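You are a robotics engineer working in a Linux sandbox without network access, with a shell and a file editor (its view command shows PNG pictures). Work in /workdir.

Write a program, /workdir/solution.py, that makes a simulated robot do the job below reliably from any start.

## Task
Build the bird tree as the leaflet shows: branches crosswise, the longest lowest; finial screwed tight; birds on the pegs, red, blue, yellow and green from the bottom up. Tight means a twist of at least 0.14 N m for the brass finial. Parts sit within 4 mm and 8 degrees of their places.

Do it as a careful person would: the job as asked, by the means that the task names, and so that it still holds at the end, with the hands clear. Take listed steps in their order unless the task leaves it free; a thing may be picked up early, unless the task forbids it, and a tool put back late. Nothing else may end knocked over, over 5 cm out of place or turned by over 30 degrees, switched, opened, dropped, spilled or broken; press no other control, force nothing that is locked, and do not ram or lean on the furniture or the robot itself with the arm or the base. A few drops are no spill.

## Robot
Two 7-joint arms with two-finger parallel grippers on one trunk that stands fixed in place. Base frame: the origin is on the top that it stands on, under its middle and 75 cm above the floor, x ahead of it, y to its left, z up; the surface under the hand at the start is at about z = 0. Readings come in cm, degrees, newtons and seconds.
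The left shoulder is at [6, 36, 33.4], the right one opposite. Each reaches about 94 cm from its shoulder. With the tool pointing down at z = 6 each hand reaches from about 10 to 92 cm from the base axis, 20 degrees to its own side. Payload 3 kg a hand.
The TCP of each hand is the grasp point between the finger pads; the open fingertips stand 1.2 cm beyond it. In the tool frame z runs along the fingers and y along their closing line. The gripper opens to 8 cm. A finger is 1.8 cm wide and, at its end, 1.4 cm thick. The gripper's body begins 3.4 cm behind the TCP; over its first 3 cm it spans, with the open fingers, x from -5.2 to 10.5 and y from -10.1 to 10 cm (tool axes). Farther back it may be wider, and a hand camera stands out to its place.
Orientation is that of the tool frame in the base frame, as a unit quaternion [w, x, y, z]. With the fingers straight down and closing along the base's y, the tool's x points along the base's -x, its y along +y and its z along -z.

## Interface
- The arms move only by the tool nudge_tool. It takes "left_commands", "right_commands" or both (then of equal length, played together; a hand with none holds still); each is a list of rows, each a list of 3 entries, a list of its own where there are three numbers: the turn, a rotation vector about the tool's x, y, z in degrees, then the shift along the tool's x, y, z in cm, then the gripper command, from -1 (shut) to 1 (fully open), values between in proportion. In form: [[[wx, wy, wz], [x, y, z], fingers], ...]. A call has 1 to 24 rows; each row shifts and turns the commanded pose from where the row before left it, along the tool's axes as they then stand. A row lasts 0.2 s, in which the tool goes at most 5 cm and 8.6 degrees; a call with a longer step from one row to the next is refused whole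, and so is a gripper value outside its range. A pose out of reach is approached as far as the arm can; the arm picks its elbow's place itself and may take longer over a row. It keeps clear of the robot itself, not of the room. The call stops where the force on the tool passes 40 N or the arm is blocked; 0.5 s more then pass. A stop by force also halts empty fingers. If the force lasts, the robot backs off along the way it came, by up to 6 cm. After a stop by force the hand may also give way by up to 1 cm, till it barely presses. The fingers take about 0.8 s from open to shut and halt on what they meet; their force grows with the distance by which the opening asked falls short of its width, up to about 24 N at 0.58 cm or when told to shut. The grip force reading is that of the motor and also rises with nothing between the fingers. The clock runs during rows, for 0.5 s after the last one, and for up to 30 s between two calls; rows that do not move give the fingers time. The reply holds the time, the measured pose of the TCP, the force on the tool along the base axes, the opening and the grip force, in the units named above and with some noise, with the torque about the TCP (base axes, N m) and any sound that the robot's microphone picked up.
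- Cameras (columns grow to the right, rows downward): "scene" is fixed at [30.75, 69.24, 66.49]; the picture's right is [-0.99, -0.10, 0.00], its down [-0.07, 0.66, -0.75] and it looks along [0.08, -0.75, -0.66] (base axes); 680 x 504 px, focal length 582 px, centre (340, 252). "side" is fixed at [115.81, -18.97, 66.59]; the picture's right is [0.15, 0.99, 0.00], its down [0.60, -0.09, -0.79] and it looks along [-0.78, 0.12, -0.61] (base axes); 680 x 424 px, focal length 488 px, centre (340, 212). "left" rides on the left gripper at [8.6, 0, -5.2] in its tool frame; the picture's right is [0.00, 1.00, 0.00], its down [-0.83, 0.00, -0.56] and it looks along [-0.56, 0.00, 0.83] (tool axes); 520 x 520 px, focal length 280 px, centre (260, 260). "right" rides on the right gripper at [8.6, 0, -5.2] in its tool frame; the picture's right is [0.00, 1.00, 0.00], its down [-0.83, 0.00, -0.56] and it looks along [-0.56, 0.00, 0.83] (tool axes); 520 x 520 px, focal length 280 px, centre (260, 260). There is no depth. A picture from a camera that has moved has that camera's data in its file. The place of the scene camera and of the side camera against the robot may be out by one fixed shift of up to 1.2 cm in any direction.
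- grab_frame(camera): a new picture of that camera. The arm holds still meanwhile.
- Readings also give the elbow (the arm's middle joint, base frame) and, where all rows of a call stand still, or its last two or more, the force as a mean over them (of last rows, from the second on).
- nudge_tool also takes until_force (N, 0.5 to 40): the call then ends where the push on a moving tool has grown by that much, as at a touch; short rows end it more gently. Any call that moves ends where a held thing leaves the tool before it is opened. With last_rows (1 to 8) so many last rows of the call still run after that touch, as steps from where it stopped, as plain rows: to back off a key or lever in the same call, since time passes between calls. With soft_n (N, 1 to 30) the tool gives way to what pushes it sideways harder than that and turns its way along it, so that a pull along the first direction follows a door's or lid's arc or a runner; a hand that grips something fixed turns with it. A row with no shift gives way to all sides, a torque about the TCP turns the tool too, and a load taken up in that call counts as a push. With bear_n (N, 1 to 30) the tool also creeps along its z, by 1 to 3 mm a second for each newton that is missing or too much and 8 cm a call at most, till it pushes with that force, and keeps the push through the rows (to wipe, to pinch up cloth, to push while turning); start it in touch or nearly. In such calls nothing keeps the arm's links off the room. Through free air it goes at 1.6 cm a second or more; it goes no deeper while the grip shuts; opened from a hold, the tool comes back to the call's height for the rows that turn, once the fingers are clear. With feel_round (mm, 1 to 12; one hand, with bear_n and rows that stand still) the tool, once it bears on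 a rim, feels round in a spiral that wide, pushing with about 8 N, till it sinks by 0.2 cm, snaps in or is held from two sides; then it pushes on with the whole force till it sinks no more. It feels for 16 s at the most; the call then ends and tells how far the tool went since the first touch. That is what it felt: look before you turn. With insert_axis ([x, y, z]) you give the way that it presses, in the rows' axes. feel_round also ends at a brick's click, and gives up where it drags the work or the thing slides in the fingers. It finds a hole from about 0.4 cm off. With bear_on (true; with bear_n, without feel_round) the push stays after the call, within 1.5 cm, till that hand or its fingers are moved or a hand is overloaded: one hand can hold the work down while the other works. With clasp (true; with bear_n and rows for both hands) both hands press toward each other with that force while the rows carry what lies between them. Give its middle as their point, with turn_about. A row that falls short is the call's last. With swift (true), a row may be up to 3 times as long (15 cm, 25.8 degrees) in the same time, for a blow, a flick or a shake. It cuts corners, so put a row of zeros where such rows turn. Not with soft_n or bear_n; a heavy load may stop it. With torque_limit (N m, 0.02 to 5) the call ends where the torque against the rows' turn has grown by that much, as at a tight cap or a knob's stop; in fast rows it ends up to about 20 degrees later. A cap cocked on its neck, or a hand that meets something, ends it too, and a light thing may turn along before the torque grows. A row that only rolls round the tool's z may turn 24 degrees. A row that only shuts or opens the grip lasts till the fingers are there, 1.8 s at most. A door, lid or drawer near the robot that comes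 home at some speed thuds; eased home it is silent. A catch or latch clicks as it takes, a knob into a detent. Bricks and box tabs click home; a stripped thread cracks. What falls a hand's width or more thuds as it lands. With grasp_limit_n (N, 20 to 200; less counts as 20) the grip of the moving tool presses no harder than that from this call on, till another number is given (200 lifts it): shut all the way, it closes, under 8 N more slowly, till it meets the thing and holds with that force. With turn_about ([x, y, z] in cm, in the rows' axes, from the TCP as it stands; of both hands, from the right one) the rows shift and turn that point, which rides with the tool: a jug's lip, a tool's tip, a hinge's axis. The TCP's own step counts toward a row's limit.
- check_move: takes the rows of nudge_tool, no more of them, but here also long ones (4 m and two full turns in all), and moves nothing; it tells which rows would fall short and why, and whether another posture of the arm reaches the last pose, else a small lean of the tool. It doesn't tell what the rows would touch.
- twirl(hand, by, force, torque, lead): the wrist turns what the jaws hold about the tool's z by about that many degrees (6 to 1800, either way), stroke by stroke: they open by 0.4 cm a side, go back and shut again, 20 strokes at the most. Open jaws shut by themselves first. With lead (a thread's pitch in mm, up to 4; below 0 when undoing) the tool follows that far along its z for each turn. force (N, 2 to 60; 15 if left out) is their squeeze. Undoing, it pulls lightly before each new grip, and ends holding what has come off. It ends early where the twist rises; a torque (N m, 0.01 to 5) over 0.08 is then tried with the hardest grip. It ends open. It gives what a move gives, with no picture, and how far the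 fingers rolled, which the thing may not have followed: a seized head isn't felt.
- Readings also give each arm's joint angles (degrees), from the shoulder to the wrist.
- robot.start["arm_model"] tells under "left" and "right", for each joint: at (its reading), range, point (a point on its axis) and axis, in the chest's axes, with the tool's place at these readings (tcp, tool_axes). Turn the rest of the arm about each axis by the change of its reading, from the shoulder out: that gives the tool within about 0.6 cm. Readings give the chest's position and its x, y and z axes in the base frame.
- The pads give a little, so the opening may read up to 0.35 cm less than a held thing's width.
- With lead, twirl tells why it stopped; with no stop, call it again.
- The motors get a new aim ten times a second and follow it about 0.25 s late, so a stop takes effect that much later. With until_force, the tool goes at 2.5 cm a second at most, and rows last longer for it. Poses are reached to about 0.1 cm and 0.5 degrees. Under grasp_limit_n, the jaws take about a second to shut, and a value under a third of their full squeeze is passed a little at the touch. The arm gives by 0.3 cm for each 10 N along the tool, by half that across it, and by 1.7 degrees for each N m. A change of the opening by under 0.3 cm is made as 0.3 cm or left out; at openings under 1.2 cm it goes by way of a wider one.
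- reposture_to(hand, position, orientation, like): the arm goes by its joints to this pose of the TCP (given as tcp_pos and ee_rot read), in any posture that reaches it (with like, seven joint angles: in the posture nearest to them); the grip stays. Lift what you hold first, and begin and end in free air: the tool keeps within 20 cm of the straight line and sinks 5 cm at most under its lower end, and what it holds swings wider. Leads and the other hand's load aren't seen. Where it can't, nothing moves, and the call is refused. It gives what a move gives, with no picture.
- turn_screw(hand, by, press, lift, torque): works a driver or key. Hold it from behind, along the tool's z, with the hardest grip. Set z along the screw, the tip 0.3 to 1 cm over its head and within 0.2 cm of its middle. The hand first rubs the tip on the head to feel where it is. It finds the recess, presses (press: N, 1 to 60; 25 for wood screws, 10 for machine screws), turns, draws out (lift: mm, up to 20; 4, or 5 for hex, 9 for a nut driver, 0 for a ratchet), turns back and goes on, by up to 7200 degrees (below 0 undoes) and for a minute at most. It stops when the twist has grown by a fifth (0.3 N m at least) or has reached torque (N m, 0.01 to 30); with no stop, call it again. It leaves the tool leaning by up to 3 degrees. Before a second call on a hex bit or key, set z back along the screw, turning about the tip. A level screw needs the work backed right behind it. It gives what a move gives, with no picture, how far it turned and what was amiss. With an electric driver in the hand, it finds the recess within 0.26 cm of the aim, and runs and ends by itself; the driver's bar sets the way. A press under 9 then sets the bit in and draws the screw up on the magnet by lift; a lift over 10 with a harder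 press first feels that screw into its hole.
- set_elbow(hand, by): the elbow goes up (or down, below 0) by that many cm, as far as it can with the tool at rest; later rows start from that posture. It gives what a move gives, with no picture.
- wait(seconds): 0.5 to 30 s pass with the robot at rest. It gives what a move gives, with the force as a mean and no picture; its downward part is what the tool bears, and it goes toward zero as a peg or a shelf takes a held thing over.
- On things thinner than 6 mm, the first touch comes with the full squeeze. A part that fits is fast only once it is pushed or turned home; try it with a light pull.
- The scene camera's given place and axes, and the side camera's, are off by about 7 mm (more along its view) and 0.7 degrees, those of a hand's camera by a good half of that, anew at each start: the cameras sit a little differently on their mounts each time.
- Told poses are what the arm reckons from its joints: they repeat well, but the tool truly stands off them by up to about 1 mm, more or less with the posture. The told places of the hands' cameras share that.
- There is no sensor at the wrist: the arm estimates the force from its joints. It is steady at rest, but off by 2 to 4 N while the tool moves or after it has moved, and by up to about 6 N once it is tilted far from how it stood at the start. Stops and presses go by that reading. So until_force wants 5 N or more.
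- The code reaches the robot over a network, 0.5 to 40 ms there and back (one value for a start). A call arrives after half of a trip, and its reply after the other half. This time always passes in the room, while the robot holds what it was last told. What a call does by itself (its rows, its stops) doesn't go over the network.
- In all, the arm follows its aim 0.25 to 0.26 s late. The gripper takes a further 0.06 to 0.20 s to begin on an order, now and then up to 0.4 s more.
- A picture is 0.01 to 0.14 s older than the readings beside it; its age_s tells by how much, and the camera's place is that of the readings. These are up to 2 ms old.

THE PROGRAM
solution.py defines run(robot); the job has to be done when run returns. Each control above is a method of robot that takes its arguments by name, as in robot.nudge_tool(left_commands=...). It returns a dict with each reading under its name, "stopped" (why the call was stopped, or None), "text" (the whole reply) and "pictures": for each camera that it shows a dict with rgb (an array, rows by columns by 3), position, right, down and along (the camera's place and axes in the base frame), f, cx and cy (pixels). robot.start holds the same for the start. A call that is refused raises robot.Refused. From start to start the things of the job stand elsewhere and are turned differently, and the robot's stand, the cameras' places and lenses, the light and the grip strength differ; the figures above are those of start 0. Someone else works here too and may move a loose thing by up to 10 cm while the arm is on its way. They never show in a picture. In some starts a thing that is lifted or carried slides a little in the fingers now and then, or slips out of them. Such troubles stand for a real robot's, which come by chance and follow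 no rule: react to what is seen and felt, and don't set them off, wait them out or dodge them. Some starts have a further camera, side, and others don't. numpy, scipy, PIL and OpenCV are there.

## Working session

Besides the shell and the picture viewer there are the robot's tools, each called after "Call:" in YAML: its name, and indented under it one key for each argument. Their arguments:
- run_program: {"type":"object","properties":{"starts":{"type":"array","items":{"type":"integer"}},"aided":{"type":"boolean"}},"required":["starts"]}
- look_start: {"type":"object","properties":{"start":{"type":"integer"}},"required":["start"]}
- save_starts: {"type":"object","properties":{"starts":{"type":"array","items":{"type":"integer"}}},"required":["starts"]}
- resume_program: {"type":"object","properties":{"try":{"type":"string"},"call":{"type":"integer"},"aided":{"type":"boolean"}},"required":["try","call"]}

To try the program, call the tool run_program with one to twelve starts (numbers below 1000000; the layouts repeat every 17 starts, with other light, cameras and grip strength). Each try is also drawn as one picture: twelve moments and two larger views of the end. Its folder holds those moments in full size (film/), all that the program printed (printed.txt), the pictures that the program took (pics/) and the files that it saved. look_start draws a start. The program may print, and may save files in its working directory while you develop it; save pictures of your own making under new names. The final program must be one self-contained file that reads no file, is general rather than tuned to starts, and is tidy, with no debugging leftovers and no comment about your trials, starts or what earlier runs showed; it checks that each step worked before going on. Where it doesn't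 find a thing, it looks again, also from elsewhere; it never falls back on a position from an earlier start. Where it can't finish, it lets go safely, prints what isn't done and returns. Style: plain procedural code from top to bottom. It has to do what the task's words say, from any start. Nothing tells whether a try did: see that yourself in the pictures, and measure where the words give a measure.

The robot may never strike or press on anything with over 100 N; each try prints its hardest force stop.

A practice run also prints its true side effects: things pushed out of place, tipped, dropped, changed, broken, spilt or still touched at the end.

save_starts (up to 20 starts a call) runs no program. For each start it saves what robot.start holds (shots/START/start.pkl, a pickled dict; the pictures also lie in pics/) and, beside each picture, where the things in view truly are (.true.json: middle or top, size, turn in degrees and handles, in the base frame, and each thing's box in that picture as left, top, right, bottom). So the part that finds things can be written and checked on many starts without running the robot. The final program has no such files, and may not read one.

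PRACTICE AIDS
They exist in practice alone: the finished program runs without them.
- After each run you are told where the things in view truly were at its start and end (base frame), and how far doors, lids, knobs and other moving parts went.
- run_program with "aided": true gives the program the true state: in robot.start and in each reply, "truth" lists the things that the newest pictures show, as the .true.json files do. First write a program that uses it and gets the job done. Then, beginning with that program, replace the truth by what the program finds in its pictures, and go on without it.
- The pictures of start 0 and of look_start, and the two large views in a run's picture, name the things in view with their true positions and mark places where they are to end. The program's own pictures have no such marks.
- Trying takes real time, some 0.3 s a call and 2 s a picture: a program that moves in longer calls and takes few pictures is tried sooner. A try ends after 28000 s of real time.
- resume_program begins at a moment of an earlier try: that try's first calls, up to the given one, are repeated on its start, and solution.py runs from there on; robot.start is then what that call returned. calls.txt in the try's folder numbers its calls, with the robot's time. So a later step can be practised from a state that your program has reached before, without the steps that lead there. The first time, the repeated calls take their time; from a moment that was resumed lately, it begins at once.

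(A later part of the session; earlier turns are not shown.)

```bash
cd /workdir && cat src/g_find.py
```

```text
# ---------------------------------------------------------------- finding the parts

GRID_STEP, EDGE_DOUBT = 0.4, 0.45


def ground_height(points, inset=0.0):
    """The height of the table, the board or the base under some points, with their edges drawn in by an inset."""
    x, y, _ = np.moveaxis(np.abs(apply(inv(job.site), points)) + inset, -1, 0)
    on_board = (x < BOARD_HALF[0]) & (y < BOARD_HALF[1])
    return np.where(np.maximum(x, y) < BASE_HALF, BASE_TOP, BOARD_TOP * on_board)


def locate_leaflet(views):
    """Finds the leaning leaflet by the lines that frame its pictures, and notes it as an obstacle."""
    across, up = np.linspace(-20, 20, 40), np.linspace(1.5, 28.5, 24)
    lines = [(0, y, z) for y in across for z in (0.8, 9.7, 18.5, 27.2)]
    lines += [(0, y, z) for y in (-20.2, -10.1, 0, 10.1, 20.2) for z in up if z < 27 and (z > 9.7 or y < -10 or y > 20)]
    lines = apply(turn("y", -30), np.array(lines))
    ink = []
    for view in views:
        grey = view.rgb.mean(2)
        paper = cv2.morphologyEx(grey, cv2.MORPH_CLOSE, np.ones((7, 7), np.uint8))
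        ink.append(np.clip((paper - grey) / 15, 0, 1) * (paper > np.percentile(grey, 65)) * view.free)
    best = np.array([-17.5, -7.0, 0.0])
    for blur, reach, steps in ((2.5, (5, 13, 7), (21, 41, 11)), (1.0, (0.6, 0.8, 1.2), (9, 9, 9))):
        trials = np.array(list(product(*(np.linspace(b - r, b + r, n) for b, r, n in zip(best, reach, steps)))))
        frames = np.array([job.site @ shift(x, y) @ turn("z", heading) for x, y, heading in trials])
        points = apply(frames, lines)
        match = sum(pick_pixels(cv2.GaussianBlur(marks.astype(np.float32), (0, 0), blur), project(view, points)).mean(1)
                    for view, marks in zip(views, ink))
        best, frame = trials[match.argmax()], frames[match.argmax()]
    job.leaflet = [block((-3, -21.4, -1), (0.3, 21.4, 30.5), frame @ turn("y", -30))]


def top_view(views, kind, lift):
    """A grid over the table, and how much of a kind's colour the views see there on parts lifted off the ground.

    Known parts are left out, but not wholly if a lifted part may lie across them.
    """
    grid = apply(job.site, floor_grid(np.arange(-40, 22, GRID_STEP), np.arange(-60, 59, GRID_STEP), 0))
    grid[..., 2] = ground_height(grid) + {"branch": 0.7, "stem": 1.2}.get(kind, 1.4) + lift
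    seen, coloured = np.zeros((2, *grid.shape[:2]))
    for view in views:
        hidden = np.zeros(view.free.shape, np.uint8)
        for part in job.parts:
            if part.pose is not None and part.hand is None:
                for piece in part.shape.pieces[:3]:
                    paint_hull(hidden, project(view, apply(part.pose, piece)))
        trust = view.free * np.where(hidden, 0.04 * (lift > 0), 1)
        pixels = project(view, grid)
        weight = pick_pixels(trust, pixels) * (25 / norm(grid - eye_of(view)[:3, 3], axis=2)) ** 3
        seen += weight
        coloured += weight * pick_pixels(kind_mask(view, kind), pixels)
    return grid, (coloured / (seen + 0.15)).astype(np.float32)


def likely_places(grid, colour, outline, count):
    """The vacant places and headings where a patch of colour best matches a part's outline, a bar with round ends."""
    half, radius = outline
    ticks = GRID_STEP * np.arange(-int((half + radius + 2) / GRID_STEP), int((half + radius + 2) / GRID_STEP) + 1)
    headings = np.arange(0, 180, 4) if half else [0]
    matches = []
    for heading in headings:
        along, across, _ = np.moveaxis(np.abs(apply(turn("z", -heading), floor_grid(ticks, ticks, 0))), -1, 0)
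        beyond = np.hypot(np.maximum(along - half, 0), across) - radius
        inside, around = beyond < 0, (beyond > 0.5) & (beyond < 1.6)
        zones = [inside, inside & (along >= half - 1), around, around & (along >= half) & (across < radius)]
        weights = sum(sign * zone / zone.sum() for sign, zone in zip((0.5, 0.5, -0.5, -0.5), zones))
        matches.append(cv2.filter2D(colour, -1, weights.astype(np.float32)))
    match, best = np.max(matches, 0), np.argmax(matches, 0)
    places = []
    while len(places) < count and match.max() > 0.17:
        peak = np.unravel_index(match.argmax(), match.shape)
        if not is_taken(grid[peak]):
            places.append((grid[peak], headings[best[peak]] + heading_of(job.site[:, 0])))
        match[norm((grid - grid[peak])[..., :2], axis=2) < 2.2 + half / 4] = 0
    return places


def attitudes(kind, heading, slopes):
    """The ways in which a part of a kind may stand, and those in which it may lie or lean; a long one may slope."""
    lines = [turn("z", heading) @ turn("y", -slope) for slope in slopes]
    if kind == "stem":
        return [line @ turn("y", 90) for line in lines], [line @ turn("y", -90) for line in lines]
    if kind == "branch":
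        return lines, [line @ turn("x", roll) for line in lines for roll in (-25, 25, -55, 55, -90, 90, -149, 149, 180)]
    rolls = range(0, 360, 30) if kind in BIRD_COLOURS else [0]
    leans = {"spacer": (25, 60, 90), "finial": (30, 90, 120)}.get(kind, (30, 97))
    lying = [turn("z", toward) @ turn("y", lean) @ turn("z", roll)
             for lean, toward, roll in product(leans, range(0, 360, 24), rolls)]
    return [turn("z", roll) for roll in rolls], lying


def colour_cover(pieces, poses, views, kind):
    """For each pose, the share of some pieces' outer points that the views see in a kind's colour."""
    points = np.vstack([piece.mean(0) + 0.8 * (piece[::len(piece) // 12 + 1] - piece.mean(0)) for piece in pieces])
    seen, coloured = np.zeros((2, len(poses)))
    for view in views:
        pixels = project(view, apply(poses, points))
        free = pick_pixels(view.free, pixels)
        seen += free.sum(1)
        coloured += (free & pick_pixels(kind_mask(view, kind), pixels)).sum(1)
    return coloured / (seen + 1)


def silhouette_match(shape, pose, views, kind):
    """How well the shape's silhouette and the patch of its colour there overlap, from 0 to 1."""
    shared, either = 0.0, 1.0
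    for view in views:
        pieces = [project(view, apply(pose, piece)) for piece in shape.pieces]
        band = int(0.6 * view.focal / norm(centre_of(shape, pose) - eye_of(view)[:3, 3])) + 1
        left, top = np.maximum(np.vstack(pieces).min(0).astype(int) - band, 0)
        right, bottom = np.maximum(np.vstack(pieces).max(0).astype(int) + band, 0)
        free, coloured = (image[top:bottom, left:right] for image in (view.free, kind_mask(view, kind)))
        if free.size:
            inside = np.zeros(free.shape, np.uint8)
            for piece in pieces:
                paint_hull(inside, piece - (left, top))
            near = cv2.dilate(inside, np.ones((2 * band + 1, 2 * band + 1), np.uint8)) > 0
            shared += (free & coloured & (inside > 0)).sum()
            either += (free & near & (coloured | (inside > 0))).sum()
    return shared / either


def settled(part, pose, views):
    """A loose part's pose, fitted from a guess on, and its match. A round part gets its y axis level."""
    shape, covers = part.shape, covers_for(part, pose)
    upright = lean_of(pose) < 0.1 and not shape.outline[0]
    if shape.outline[0]:
        spread = (0.25, 0.25, 0.3, 2.5, 2.5, 2)
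    else:
        spread = (0.2, 0.2, 0.1, 0, 0, 9) if upright else (0.2, 0.2, 0.2, 9, 9, 9)
    pose, quality = fit_pose(shape, pose, views, spread, part.kind, covers)
    if part.kind == "spacer" and lean_of(pose) > 90:
        pose = pose @ shift(z=SPACER_HEIGHT) @ turn("x", 180)
    if part.kind in ROUND_KINDS:
        pose = shift(*pose[:3, 3]) @ turn("z", 0 if upright else heading_of(pose[:, 2])) @ turn("y", lean_of(pose))
    quality = np.sqrt(quality * silhouette_match(shape, pose, views, part.kind))
    if part.kind == "stem":
        quality *= 0.85 + 0.25 * colour_cover(shape.pieces[1:], pose[None], views, "finial")[0]
    elif not upright and lean_of(pose) > (100 if part.kind == "branch" else 0):
        quality *= 0.95
    height = min(clearance(shape, pose), clearance(shape, pose, EDGE_DOUBT), key=abs)
    if abs(height) > 0.3 and not shape.outline[0]:
        quality *= 0.93
    return moved(pose, (0, 0, -height if abs(height) < 0.3 else 0)), quality


def best_views(place, views):
    """The nearest views that show a place clearly."""
    around = place + 1.5 * np.array(list(product((-1, 1), (-1, 1), [0])))
    views = [view for view in views if pick_pixels(view.free, project(view, around)).mean() > 0.7]
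    views.sort(key=lambda view: norm(eye_of(view)[:3, 3] - place))
    reach = [norm(eye_of(view)[:3, 3] - place) for view in views]
    return [view for k, view in enumerate(views[:3]) if k < 2 or reach[k] < 1.5 * reach[0]]


def clearance(shape, poses, inset=0.0):
    """How high a shape floats above the ground in some poses; a small one that stands does so under its middle."""
    corners, foot = apply(poses, shape.corners[::len(shape.corners) // 150 + 1]), poses[..., None, :3, 3]
    stands = (lean_of(poses) < 0.1)[..., None] & (shape.outline[0] == 0)
    return (corners[..., 2] - np.where(stands, ground_height(foot), ground_height(corners, inset))).min(-1)


def grounded(shape, centres, turns, lifts):
    """The poses of a shape that is turned in some ways, some lifts off the ground, its middle over some points.

    One that barely reaches over an edge is taken to rest beside it.
    """
    poses = np.array([shift(*centre) @ np.array(turns) @ shift(*-shape.middle) for centre in centres])
    poses[..., 2, 3] -= clearance(shape, poses, EDGE_DOUBT)
    return np.concatenate([shift(z=lift) @ poses for lift in lifts])


def long_axis(part, pose):
    """The heading and the slope of a long part."""
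    axis = pose[:3, 2 if part.kind == "stem" else 0]
    return heading_of(axis), np.degrees(np.arcsin(axis[2]))


def fit_at(part, place, heading, views, lifted=False):
    """The best fit of a part at a place and its match, tried from the attitudes that suit its colour, then its edges.

    A lifted part may lie on other things.
    """
    shape, views = part.shape, best_views(place, views)
    if len(views) < 2:
        return None, 0.0
    steps = np.array(list(product((0, -0.35, 0.35), (0, -0.35, 0.35), [0])))
    lifts = (0, 0.5, 1, 1.7) if lifted else (0.7, 0) if part.kind == "stem" else [0]
    fits, tries = [], 2 + lifted
    for group in attitudes(part.kind, heading, np.arange(-18, 19, 4.5) if lifted else [0]):
        poses = grounded(shape, place + steps, group, lifts)
        cover = np.array([colour_cover(shape.pieces[:3], some, views, part.kind) for some in poses])
        poses = poses[cover.argmax(0), np.arange(len(group))][np.argsort(-cover.max(0))[:20]]
        poses = sorted(poses, key=lambda pose: -silhouette_match(shape, pose, views, part.kind))
        fits += [settled(part, pose, views) for pose in poses[:tries]]
    pose = max(fits, key=lambda fit: fit[1])[0]
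    heading, slope = long_axis(part, pose)
    standing, lying = attitudes(part.kind, heading, [slope])
    lifts = [max(clearance(shape, pose, EDGE_DOUBT), 0) if lifted or part.kind == "stem" else 0]
    if part.kind in BIRD_COLOURS:
        poses = [*grounded(shape, [centre_of(shape, pose)], standing, lifts)[0],
                 *(pose @ turn("z", roll) for roll in range(15, 360, 15))]
    else:
        poses = grounded(shape, [centre_of(shape, pose)], standing + lying, lifts)[0]
    covers = covers_for(part, pose)
    poses = sorted(poses, key=lambda pose: -edge_match(shape, pose, views, part.kind, covers))
    return max(fits + [settled(part, pose, views) for pose in poses[:tries]], key=lambda fit: fit[1])


def find_parts(views, least, lifts=(0,)):
    """Gives a pose to each lost part that the views show; the best matches take their places first."""
    while True:
        lost, fits = [part for part in job.parts if part.pose is None], []
        groups = {}
        for part in lost:
            groups.setdefault((part.kind, id(part.shape)), []).append(part)
        for alike, lift in product(groups.values(), lifts):
            part, count = alike[0], len(alike) + 2 + 3 * (len(lost) < 4 and not lift)
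            for place, heading in likely_places(*top_view(views, part.kind, lift), part.shape.outline, count):
                fits.append((*fit_at(part, place, heading, views, lift > 0), alike))
        for pose, quality, alike in sorted(fits, key=lambda fit: -fit[1]):
            free = [part for part in alike if part.pose is None]
            if free and quality > least and not is_taken(centre_of(free[0].shape, pose)):
                free[0].pose = pose
        if all(part.pose is None for part in lost):
            return


def is_taken(place):
    known = [part for part in job.parts if part.pose is not None and part.hand is None]
    return any(gaps(place[None], part_boxes(part, part.pose))[0] < 0.1 for part in known)
```

```bash
cd /workdir && cat src/h_plan.py
```

```text
# ---------------------------------------------------------------- where each part belongs

JAW_ROOM, LOOK_BACK, AIM_BACK, STEP_ASIDE, HOVER, LONGEST_SLIDE, APART = 0.6, 7.0, 4.0, 1.5, 1.5, 7.0, 10.0
SHALLOW, DEAD_END = 5.0, 30.0
DRAG = 1.0  # Tightening the finial turns the branches back by this much.


def mate_of(part):
    """The thing that a part goes into or onto."""
    if part.kind in BIRD_COLOURS:
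        return [other for other in job.parts if other.kind == "branch"][part.level]
    return job.base if part.kind == "stem" else job.parts[0]


def seats(part):
    """The poses in which a part is in its place, and how far above them it begins to go on."""
    mate, quarters = mate_of(part).pose, [turn("z", angle) for angle in range(0, 360, 90)]
    if part.kind == "stem":
        return mate @ shift(z=STEM_FOOT) @ np.array(quarters), BASE_TOP - STEM_FOOT
    forward = turn("z", heading_of(job.site[:, 0]) - heading_of(mate[:, 0]))
    if part.kind in BIRD_COLOURS:
        pegs = [mate @ peg @ forward for peg in mate_of(part).shape.pegs]
        perched = [other.pose for other in job.parts if other.kind == part.kind and other.built and other is not part]
        return np.array([peg for peg in pegs if all(norm((peg - pose)[:3, 3]) > 4 for pose in perched)]), PEG_HEIGHT
    height = BASE_TOP - STEM_FOOT + part.level * (SPACER_HEIGHT + BRANCH_THICKNESS)
    turns = [turn("z", angle) for angle in range(0, 360, 15)]
    if part.kind == "finial":
        height = STEM_WOOD
    elif part.kind == "branch":
        height += SPACER_HEIGHT
        turns = [forward @ turn("z", DRAG) @ about for about in quarters[1 - part.level % 2::2]]
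    else:
        turns = turns[::2] + [about @ shift(z=SPACER_HEIGHT) @ turn("x", 180) for about in turns[::2]]
    return mate @ shift(z=height) @ np.array(turns), STEM_LENGTH - height


# ---------------------------------------------------------------- choosing a grasp

def stem_grasps():
    """Each grasp is: how the part turns as the jaws close, the tool's pose on it then, its width there and a cost."""
    heights, pitches = (1.5, 4, 7, 10, 13, 16, 18), range(-120, -50, 10)
    for roll, z, side, pitch, back in product(range(-14, 15, 7), heights, range(0, 360, 90), pitches, (0.2, 0.5, 0.8)):
        yield (turn("z", roll), shift(z=z) @ pointing(side, pitch) @ shift(z=-back), 1.18,
               abs(roll) / 25 + abs(z - 10) / 10 + abs(pitch + 70) / 60 + back + SHALLOW * (abs(z - 10) > 4))


def branch_grasps(shape):
    """By the hub or across an arm, from above or below; over an arm's faces when it lies on its side; or by a peg."""
    spots = [side * x for x in (3.2, 4.5, 6.5, 8.5) for side in (-1, 1) if x < shape.outline[0]]
    holds = [(shift(x, 0, z), 1.8 if x else 2.8, abs(x) / 4 + z - 1.4 + SHALLOW * (abs(x) > 7))
             for x in [0, *spots] for z in (1.4, 1.7)]
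    holds += [(shift(z=BRANCH_THICKNESS) @ turn("x", 180) @ hold, width, cost + SHALLOW) for hold, width, cost in holds]
    holds += [(shift(x, 0, 0.5) @ turn("x", side) @ shift(z=z), 1.0, abs(x) / 4 + z + 1 + SHALLOW * (abs(x) > 4))
              for x, side in product(spots, (-90, 90))
              for z in ((0, 0.6, 1.2) if abs(x) < shape.outline[0] - 1.8 else [1.55])]
    for roll, (hold, width, cost), side, pitch in product((0, -9, 9, -18, 18), holds, (0, 180), range(-50, 40, 10)):
        yield shift(z=0.5) @ turn("x", roll) @ shift(z=-0.5), hold @ pointing(side, pitch), width, cost + abs(roll) / 22
    for peg, side in product(shape.pegs, range(45, 405, 45)):
        yield np.eye(4), peg @ shift(z=1.55) @ pointing(side), 0.36, SHALLOW + 2 * abs(np.cos(np.radians(side)))


def round_grasps(width, holds, step):
    """Across the axis, at some heights on it and with the tool drawn back by some way."""
    for (z, back), side, pitch in product(holds, np.arange(0, 360, step), np.arange(-180, 180, 7.5)):
        yield (np.eye(4), shift(z=z) @ pointing(side, pitch) @ shift(z=-back), width,
               back / 2 + abs(z - holds[0][0]) / 3 + SHALLOW * (back > 1))


def end_grasps(length):
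    """From end to end, for a part that lies against something."""
    for side, flip, pitch, back in product(range(0, 360, 15), (0, 180), (-30, 0, 20), (0.1, 0.6)):
        across = shift(z=length / 2) @ turn("z", side) @ turn("x", 90)
        yield np.eye(4), across @ pointing(flip, pitch) @ shift(z=-back), length, SHALLOW + 0.5


def bird_grasps(shape):
    """By the body where the fingers miss the tail, from tail to breast, or by the head."""
    body = list(round_grasps(2.75, [(1.1, 0.35), (1.1, 0.7), (1.4, 0.45), (0.65, 0.1), (1.1, 1.15), (0.65, 1.15)], 7.5))
    tail = clustered(skin(shape.boxes[2], 0.2))
    gap = least_gap(inv(np.array([grasp[1] for grasp in body])), tail, finger_boxes(2.75))
    yield from (grasp for grasp, room in zip(body, gap) if room > 0.08)
    offs, pitches = np.arange(-22.5, 23, 7.5), np.arange(-135, 136, 7.5)
    for off, flip, pitch, back in product(offs, (90, 270), pitches, (0, 0.4, 0.8)):
        lengthwise = shift(-0.4, 0, 1.85) @ turn("z", off) @ turn("y", -7)
        if back or abs(pitch) > 25:  # Taken deep from straight above, the tail rides up off the pad.
            yield np.eye(4), lengthwise @ pointing(flip, pitch) @ shift(z=-back), 3.5, 1 + abs(off) / 12 + back
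    for side, flip, pitch in product(range(-45, 46, 15), (0, 180), range(-30, 31, 15)):
        head = shift(0.3, 0, 2.84) @ pointing(side + flip, pitch)
        yield np.eye(4), head @ shift(z=-0.75), 1.74, SHALLOW + 1 + abs(pitch) / 60
    yield from end_grasps(3.7)


def grasps_of(part):
    """A table of the grasps in which the hand is clear of the part itself.

    Those that cost SHALLOW or more are a last resort, for getting it out of a tight spot.
    """
    shape = part.shape
    if not hasattr(shape, "grasps"):
        if part.kind == "stem":
            found = stem_grasps()
        elif part.kind == "spacer":
            holds = [(1.6, 0.1), (2.2, 0.1), (1.0, 0.1), (1.6, 0.6), (2.2, 0.6), (1.6, 1.1)]
            found = [*round_grasps(3.0, holds, 30), *end_grasps(SPACER_HEIGHT)]
        elif part.kind == "finial":
            holds = [(0.8, 0.3), (0.8, 0.65), (1.35, 0.4), (0.8, 1.05), (0.8, 1.35), (1.5, 1.05)]
            found = round_grasps(2.42, holds, 15)
        else:
            found = branch_grasps(shape) if part.kind == "branch" else bird_grasps(shape)
        roll, tool, width, cost = map(np.array, zip(*found))
        clear = np.min([least_gap(tool, job.body[hand], shape.boxes) for hand in HANDS], 0) > 0.35
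        shape.grasps = np.rec.fromarrays([roll @ tool, tool, width, cost], dtype=[
            ("taken", float, (4, 4)), ("held", float, (4, 4)), ("width", float), ("cost", float)])[clear]
    return shape.grasps


def committed(part):
    """Whether a little less room and reach will do, as for a part that is in the hand or cannot be taken otherwise."""
    return part.hand is not None or part.cramped


def room_for(hand, part, tools, widths, steps):
    """The least room that the opened hand has at some poses, each shifted by some steps along its own axes.

    Below zero it has too little. The part that it works on is not in its way.
    """
    boxes, room, slack = obstacles(hand, part), np.full(len(tools), 2.0), 0.15 * committed(part)
    ground, things = boxes[:len(job.ground)], boxes[len(job.ground):]
    for width in np.unique(widths):
        fingers, body = clustered(finger_points(width + JAW_ROOM)), job.body[hand]
        pairs = (fingers, ground, 0.12, 20), (body, ground, 0.3, 2), (body, things, 0.6, 1), (fingers, things, 0.25, 2)
        for step, (cloud, near, margin, gain) in product(steps, pairs):
            some = np.flatnonzero((widths == width) & (room > 0))
            gap = least_gap(tools[some] @ shift(*step), cloud, near)
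            room[some] = np.minimum(room[some], gain * (gap - margin + slack))
    return room


def sidesteps(back):
    """The least steps from a part to where the hand looks at it from either side."""
    return [(0, side * STEP_ASIDE / (2 if job.due.cramped else 1), -back) for side in (-1, 1)]


def way_out(back):
    return [(0, 0, -z) for z in np.arange(0, back, 2)] + sidesteps(back)


def tightness(room):
    return np.where(room > 0, 0.35 / (np.abs(room) + 0.25), np.inf)


def with_reach(hand, part, tools, cost, back, *later):
    """Adds the cost of the arm's posture to those of tool poses, from which it slides on to some later ones.

    The cost is infinite out of reach, and after two failures there.
    """
    failures = sum((norm((tools - pose)[:, :3, 3], axis=1) < 3) & (norm((tools - pose)[:, :3, :3], axis=(1, 2)) < 0.45)
                   for who, pose in job.failed if who == hand)
    cost = cost + np.where(failures > 1, np.inf, 2 * failures)
    some = np.flatnonzero(np.isfinite(cost))
    if len(some):
        least_ease, grain = (0.1, 0.3) if committed(part) else (0.45, 1)
        keys = np.round(np.hstack([tools[some, :3, 3] / 2.5, tools[some, :3, :2].reshape(-1, 6) * 4]) / grain)
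        _, first, alike = np.unique(keys + 0.0, axis=0, return_index=True, return_inverse=True)
        postures, effort = best_postures(hand, tools[some[first]], least_ease, sidesteps(back))
        cost[some] += effort[alike.ravel()]
        postures = postures[alike.ravel()]
        for goals in [*(tools @ shift(*step) for step in sidesteps(back)), tools, *later]:
            some, postures = some[np.isfinite(cost[some])], postures[np.isfinite(cost[some])]
            if len(some):
                postures, ease = solve_arm(hand, goals[some], postures)
                cost[some[(ease < 0.6 * least_ease) | (arm_gap(hand, postures) < 1 + least_ease)]] = np.inf
    return cost


def ground_costs(hand, part, tools, widths):
    """What it costs to take up or put down a part with the tool at some poses."""
    cost = np.full(len(tools), np.inf)
    down = np.flatnonzero(tools[:, 2, 2] < -0.45)
    cost[down] = tightness(room_for(hand, part, tools[down], widths[down], way_out(LOOK_BACK))) + 1 + tools[down, 2, 2]
    return with_reach(hand, part, tools, cost, LOOK_BACK)


def raised(tools, seat, height):
    """Tool poses shifted along the way in which a part goes onto its seat."""
    tools = np.array(tools)
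    tools[..., :3, 3] += np.multiply.outer(height, seat[:3, 2])
    return tools


def mount_costs(hand, part, held, widths):
    """For each way to hold a part and each of its seats: the cost, and how high above the seat it is let go."""
    poses, entry = seats(part)
    tools = (poses @ held[:, None]).reshape(-1, 4, 4)
    keys = np.column_stack([tools[:, :3].reshape(-1, 12), np.repeat(widths, len(poses))]).round(2)
    _, first, alike = np.unique(keys + 0.0, axis=0, return_index=True, return_inverse=True)
    tools, widths = tools[first], np.repeat(widths, len(poses))[first]
    room, drop = np.where(tools[:, 2, 2] < 0.2, 2.5, -1.0), np.zeros(len(tools))
    if part.kind == "finial":
        on_seat = inv(poses[0]) @ tools
        room[(on_seat[:, 2, 2] > -0.9985) | (on_seat[:, 2, 3] > 2)] = -1  # Twirling needs a deep, straight hold.
    elif part.kind in BIRD_COLOURS:
        room[tools[:, 2, 0] < -0.3] = -1  # A low camera judges the distance to the peg poorly.
    some = np.flatnonzero(room > 0)
    room[some] = room_for(hand, part, raised(tools[some], poses[0], entry + HOVER), widths[some], way_out(AIM_BACK))
    cost = np.full(len(tools), np.inf)
    longest = min(LONGEST_SLIDE, max(entry - 3, 0))
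    highest = {"spacer": longest, "branch": longest, "finial": 0.5}.get(part.kind, 0.0)
    for height in sorted({*np.arange(0, entry + 1, 1.0), highest})[::-1]:
        some = np.flatnonzero(room > 0)
        lowered = raised(tools[some], poses[0], height)
        room[some] = np.minimum(room[some], room_for(hand, part, lowered, widths[some], [(0, 0, 0)]))
        if height <= highest:
            here = tightness(np.minimum(room[some], room_for(hand, part, lowered, widths[some], way_out(AIM_BACK)[1:])))
            better = here + 0.15 * height < cost[some]
            cost[some[better]], drop[some[better]] = here[better] + 0.15 * height, height
    cost += 0.8 * np.maximum(0.5 - tools[:, 2, 0], 0)
    hover, lowest = raised(tools, poses[0], entry + HOVER), raised(tools, poses[0], drop)
    cost = with_reach(hand, part, hover, cost, AIM_BACK, lowest, lowest @ shift(z=-AIM_BACK))
    return cost[alike].reshape(len(held), len(poses)), drop[alike].reshape(len(held), len(poses))


def free_spots(part):
    """Clear places on the board, well apart from each other; first the roomy ones a short way from the part."""
    spots = np.array(table_spots((-9, -4, 0, 4, 10.5), range(-38, 39, 4))) + (0, 0, BOARD_TOP)
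    room = gaps(spots[:, None] + [(0, 0, 2), (0, 0, 8)], obstacles("left", part)[2:]).min(1)
    far = norm(spots[:, :2] - (48, 0), axis=1) + norm(spots - part.pose[:3, 3], axis=1)
    merit = np.where(room > 4, np.minimum(room, 11) - far / 7, -np.inf)
    chosen = []
    while len(chosen) < 3 and np.isfinite(merit.max()):
        chosen.append(spots[merit.argmax()])
        merit[norm(spots - chosen[-1], axis=1) < 9] = -np.inf
    return chosen


def ways_to_rest(part, upright):
    """Each way is: how the part comes to rest, how far it is tilted off that when let go, and how high.

    A part that is let go a little tilted rights itself. A lying bird may be rolled to get its tail out of the way.
    """
    if upright:
        tilts = {"stem": [], "branch": [0]}.get(part.kind, [0, -6, 6, -12, 12, -18, 18, -24, 24])
        return [(np.eye(4), tilt, 0.05) for tilt in tilts]
    rolls = (0, -27, 27) if part.kind in BIRD_COLOURS and lean_of(part.pose) > 60 else [0]
    attitude = moved(part.pose, -part.pose[:3, 3])
    return [(attitude @ turn("z", roll), 0, height) for roll in rolls for height in (0.1, 0.7)]


def resting_poses(part, spot, attitude):
    lowest = apply(attitude, part.shape.corners - part.shape.middle)[:, 2].min()
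    turns = np.array([turn("z", angle) for angle in range(0, 360, 30)])
    return shift(*spot) @ shift(z=-lowest) @ turns @ attitude @ shift(*-part.shape.middle)


def useful_grasps(part, spot, attitude):
    """For each hand, the best grasps on a part that rests in the open, and what it costs to go on from them."""
    key, pose = tuple(attitude[:3, :3].round(1).ravel()), resting_poses(part, np.array([150, 0, 0]), attitude)[0]
    if key not in job.worked_out:
        grasps = grasps_of(part)
        grasps = grasps[((pose @ grasps.taken)[:, 2, 2] < -0.6) & (grasps.cost < SHALLOW)]
        grasps = grasps[room_for("left", part, pose @ grasps.taken, grasps.width, [(0, 0, 0)]) > 0]
        job.worked_out[key] = []
        for hand in HANDS:
            cost = mount_costs(hand, part, grasps.held, grasps.width)[0].min(1, initial=np.inf)
            if lean_of(attitude) > 10:
                some = np.argsort(grasps.cost + 8 * grasps.held[:, 2, 2])[:30]
                righting = putting_costs(hand, part, grasps.held[some], grasps.width[some], spot, True)[0]
                cost[some] = np.minimum(cost[some], righting)
            best = np.argsort(cost + grasps.cost)[:min(25, np.isfinite(cost).sum())]
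            job.worked_out[key].append((hand, grasps[best], (cost + grasps.cost)[best]))
    return job.worked_out[key]


def onward_costs(part, spot, attitude):
    """For each resting pose on a spot, what it costs to get the part from there onto its seat."""
    key, poses = (part.name, *attitude[:3, :3].round(1).ravel(), *spot.round()), resting_poses(part, spot, attitude)
    if key not in job.worked_out:
        least = np.full(len(poses), DEAD_END if part is job.due else 0.0)
        for hand, grasps, cost in useful_grasps(part, spot, attitude) if part is job.due else []:
            tools = (poses[:, None] @ grasps.taken).reshape(-1, 4, 4)
            taking = ground_costs(hand, part, tools, np.tile(grasps.width, len(poses))).reshape(len(poses), len(grasps))
            least = np.minimum(least, (cost + taking).min(1, initial=np.inf))
        body = clustered(np.vstack([skin(box, 1) for box in part.shape.boxes]))
        job.worked_out[key] = np.where(least_gap(poses, body, obstacles("left", part)[2:]) > 1.5, least, np.inf)
    return job.worked_out[key]


def putting_costs(hand, part, held, widths, spot, upright):
    """For each way to hold a part: the least cost to leave it on a spot and go on from there, and the tool's pose."""
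    best, chosen = np.full(len(held), np.inf), np.array(held)
    for attitude, tilt, height in ways_to_rest(part, upright):
        poses = resting_poses(part, spot, attitude)
        costs = onward_costs(part, spot, attitude) + abs(tilt) / 6 + 2 * height
        some = np.flatnonzero(best > 2 + costs.min())
        if len(some):
            tools = poses[:, None] @ np.array([spin(tilt * tool[:3, 1]) @ tool for tool in held[some]])
            tools[..., 2, 3] += spot[2] + height - apply(tools[0] @ inv(held[some]), part.shape.corners)[..., 2].min(1)
            cost = ground_costs(hand, part, tools.reshape(-1, 4, 4), np.tile(widths[some], len(poses)))
            cost = cost.reshape(len(poses), -1) + costs[:, None]
            better = cost.min(0) < best[some]
            best[some[better]] = cost.min(0)[better]
            chosen[some[better]] = tools[cost.argmin(0), np.arange(len(some))][better]
    return best, chosen


def stopovers(part):
    """Where and whether upright to put a part down for a new grasp, the better choices first."""
    return [(spot, upright) for upright, spot in product((True, False), free_spots(part))]


def choose_grasp(part, hands, like=None):
    """The hand and grasp with which a loose part gets onto its seat, or else onto a spot from which it does.

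    With like, only grasps that resemble that pose count.
    """
    options = []
    for hand in hands:
        grasps = grasps_of(part)
        if like is not None:
            tools = part.pose @ grasps.taken
            grasps = grasps[resembles(like, tools, 2.5) & can_slide_to(hand, tools)]
        cost = ground_costs(hand, part, part.pose @ grasps.taken, grasps.width) + grasps.cost
        options.append((hand, grasps[np.isfinite(cost)], cost[np.isfinite(cost)]))
    best = (np.inf, None, None)
    for spot, upright in [(None, None)] * (part is job.due) + stopovers(part):
        for hand, grasps, cost in options:
            if spot is None:
                some = np.flatnonzero(grasps.cost < SHALLOW)
            else:
                some = np.argsort(cost + 5 * upright * np.maximum(grasps.held[:, 2, 2], -0.75))[:40]
            if len(some):
                grasps = grasps[some]
                cost = cost[some] + (mount_costs(hand, part, grasps.held, grasps.width)[0].min(1) if spot is None
                                     else putting_costs(hand, part, grasps.held, grasps.width, spot, upright)[0])
                best = min(best, (cost.min(), hand, grasps[cost.argmin()]), key=lambda option: option[0])
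        if best[0] < DEAD_END:
            break
    return best[1:]


def can_take(part):
    grasps = grasps_of(part)
    return any(np.isfinite(ground_costs(hand, part, part.pose @ grasps.taken, grasps.width)).any() for hand in HANDS)


def next_to_take(part):
    """A loose part itself, or else a neighbour that has to be moved out of its way first."""
    part.cramped = False
    if can_take(part):
        return part
    body = np.vstack([skin(box, 1) for box in part_boxes(part, part.pose)])
    loose = [other for other in job.parts if other is not part and other.pose is not None and not other.built]
    loose = sorted(loose, key=lambda other: gaps(body, part_boxes(other, other.pose)).min())[:3]
    for count, neighbour in enumerate(loose, 1):
        poses = [other.pose for other in loose[:count]]
        for other in loose[:count]:
            other.pose = None
        helps = can_take(part)
        for other, pose in zip(loose, poses):
            other.pose = pose
        if helps and can_take(neighbour):
            return neighbour
    part.cramped = True
    return part


def choose_meeting(part):
    """For passing a held branch on in free air: the giver's pose and posture, and the taker's pose on the branch."""
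    giver, taker, held = part.hand, HANDS[part.hand == "left"], inv(part.in_hand)
    ways = product((35, 45, 55), (-25, 0, 25), (70, 90, 110), range(0, 360, 45), (0, 180))
    poses, holds = map(np.array, zip(*[
        (shift(x, 0, 45) @ turn("z", swing + (90 if taker == "left" else -90)) @ turn("y", lean) @ turn("z", about),
         shift(-np.copysign(4.5, held[0, 3]), 0, 1.3) @ pointing(side)) for x, swing, lean, about, side in ways]))
    postures, cost = best_postures(giver, poses @ held, 0.3, [(0, 0, -APART)])
    cost += best_postures(taker, poses @ holds, 0.3, [(0, 0, -APART)])[1]
    if np.isinf(cost.min()):
        raise Setback("the hands cannot meet")
    return poses[cost.argmin()] @ held, postures[cost.argmin()], holds[cost.argmin()]


def choose_stopover(part):
    """The tool's pose for putting a held part down and whether it then stands; no pose if there is no room."""
    best = (np.inf, None, None)
    for spot, upright in stopovers(part):
        cost, tools = putting_costs(part.hand, part, inv(part.in_hand)[None], np.array([part.width]), spot, upright)
        best = min(best, (cost[0], tools[0], upright), key=lambda option: option[0])
        if best[0] < DEAD_END:
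            break
    return best[1:]
```

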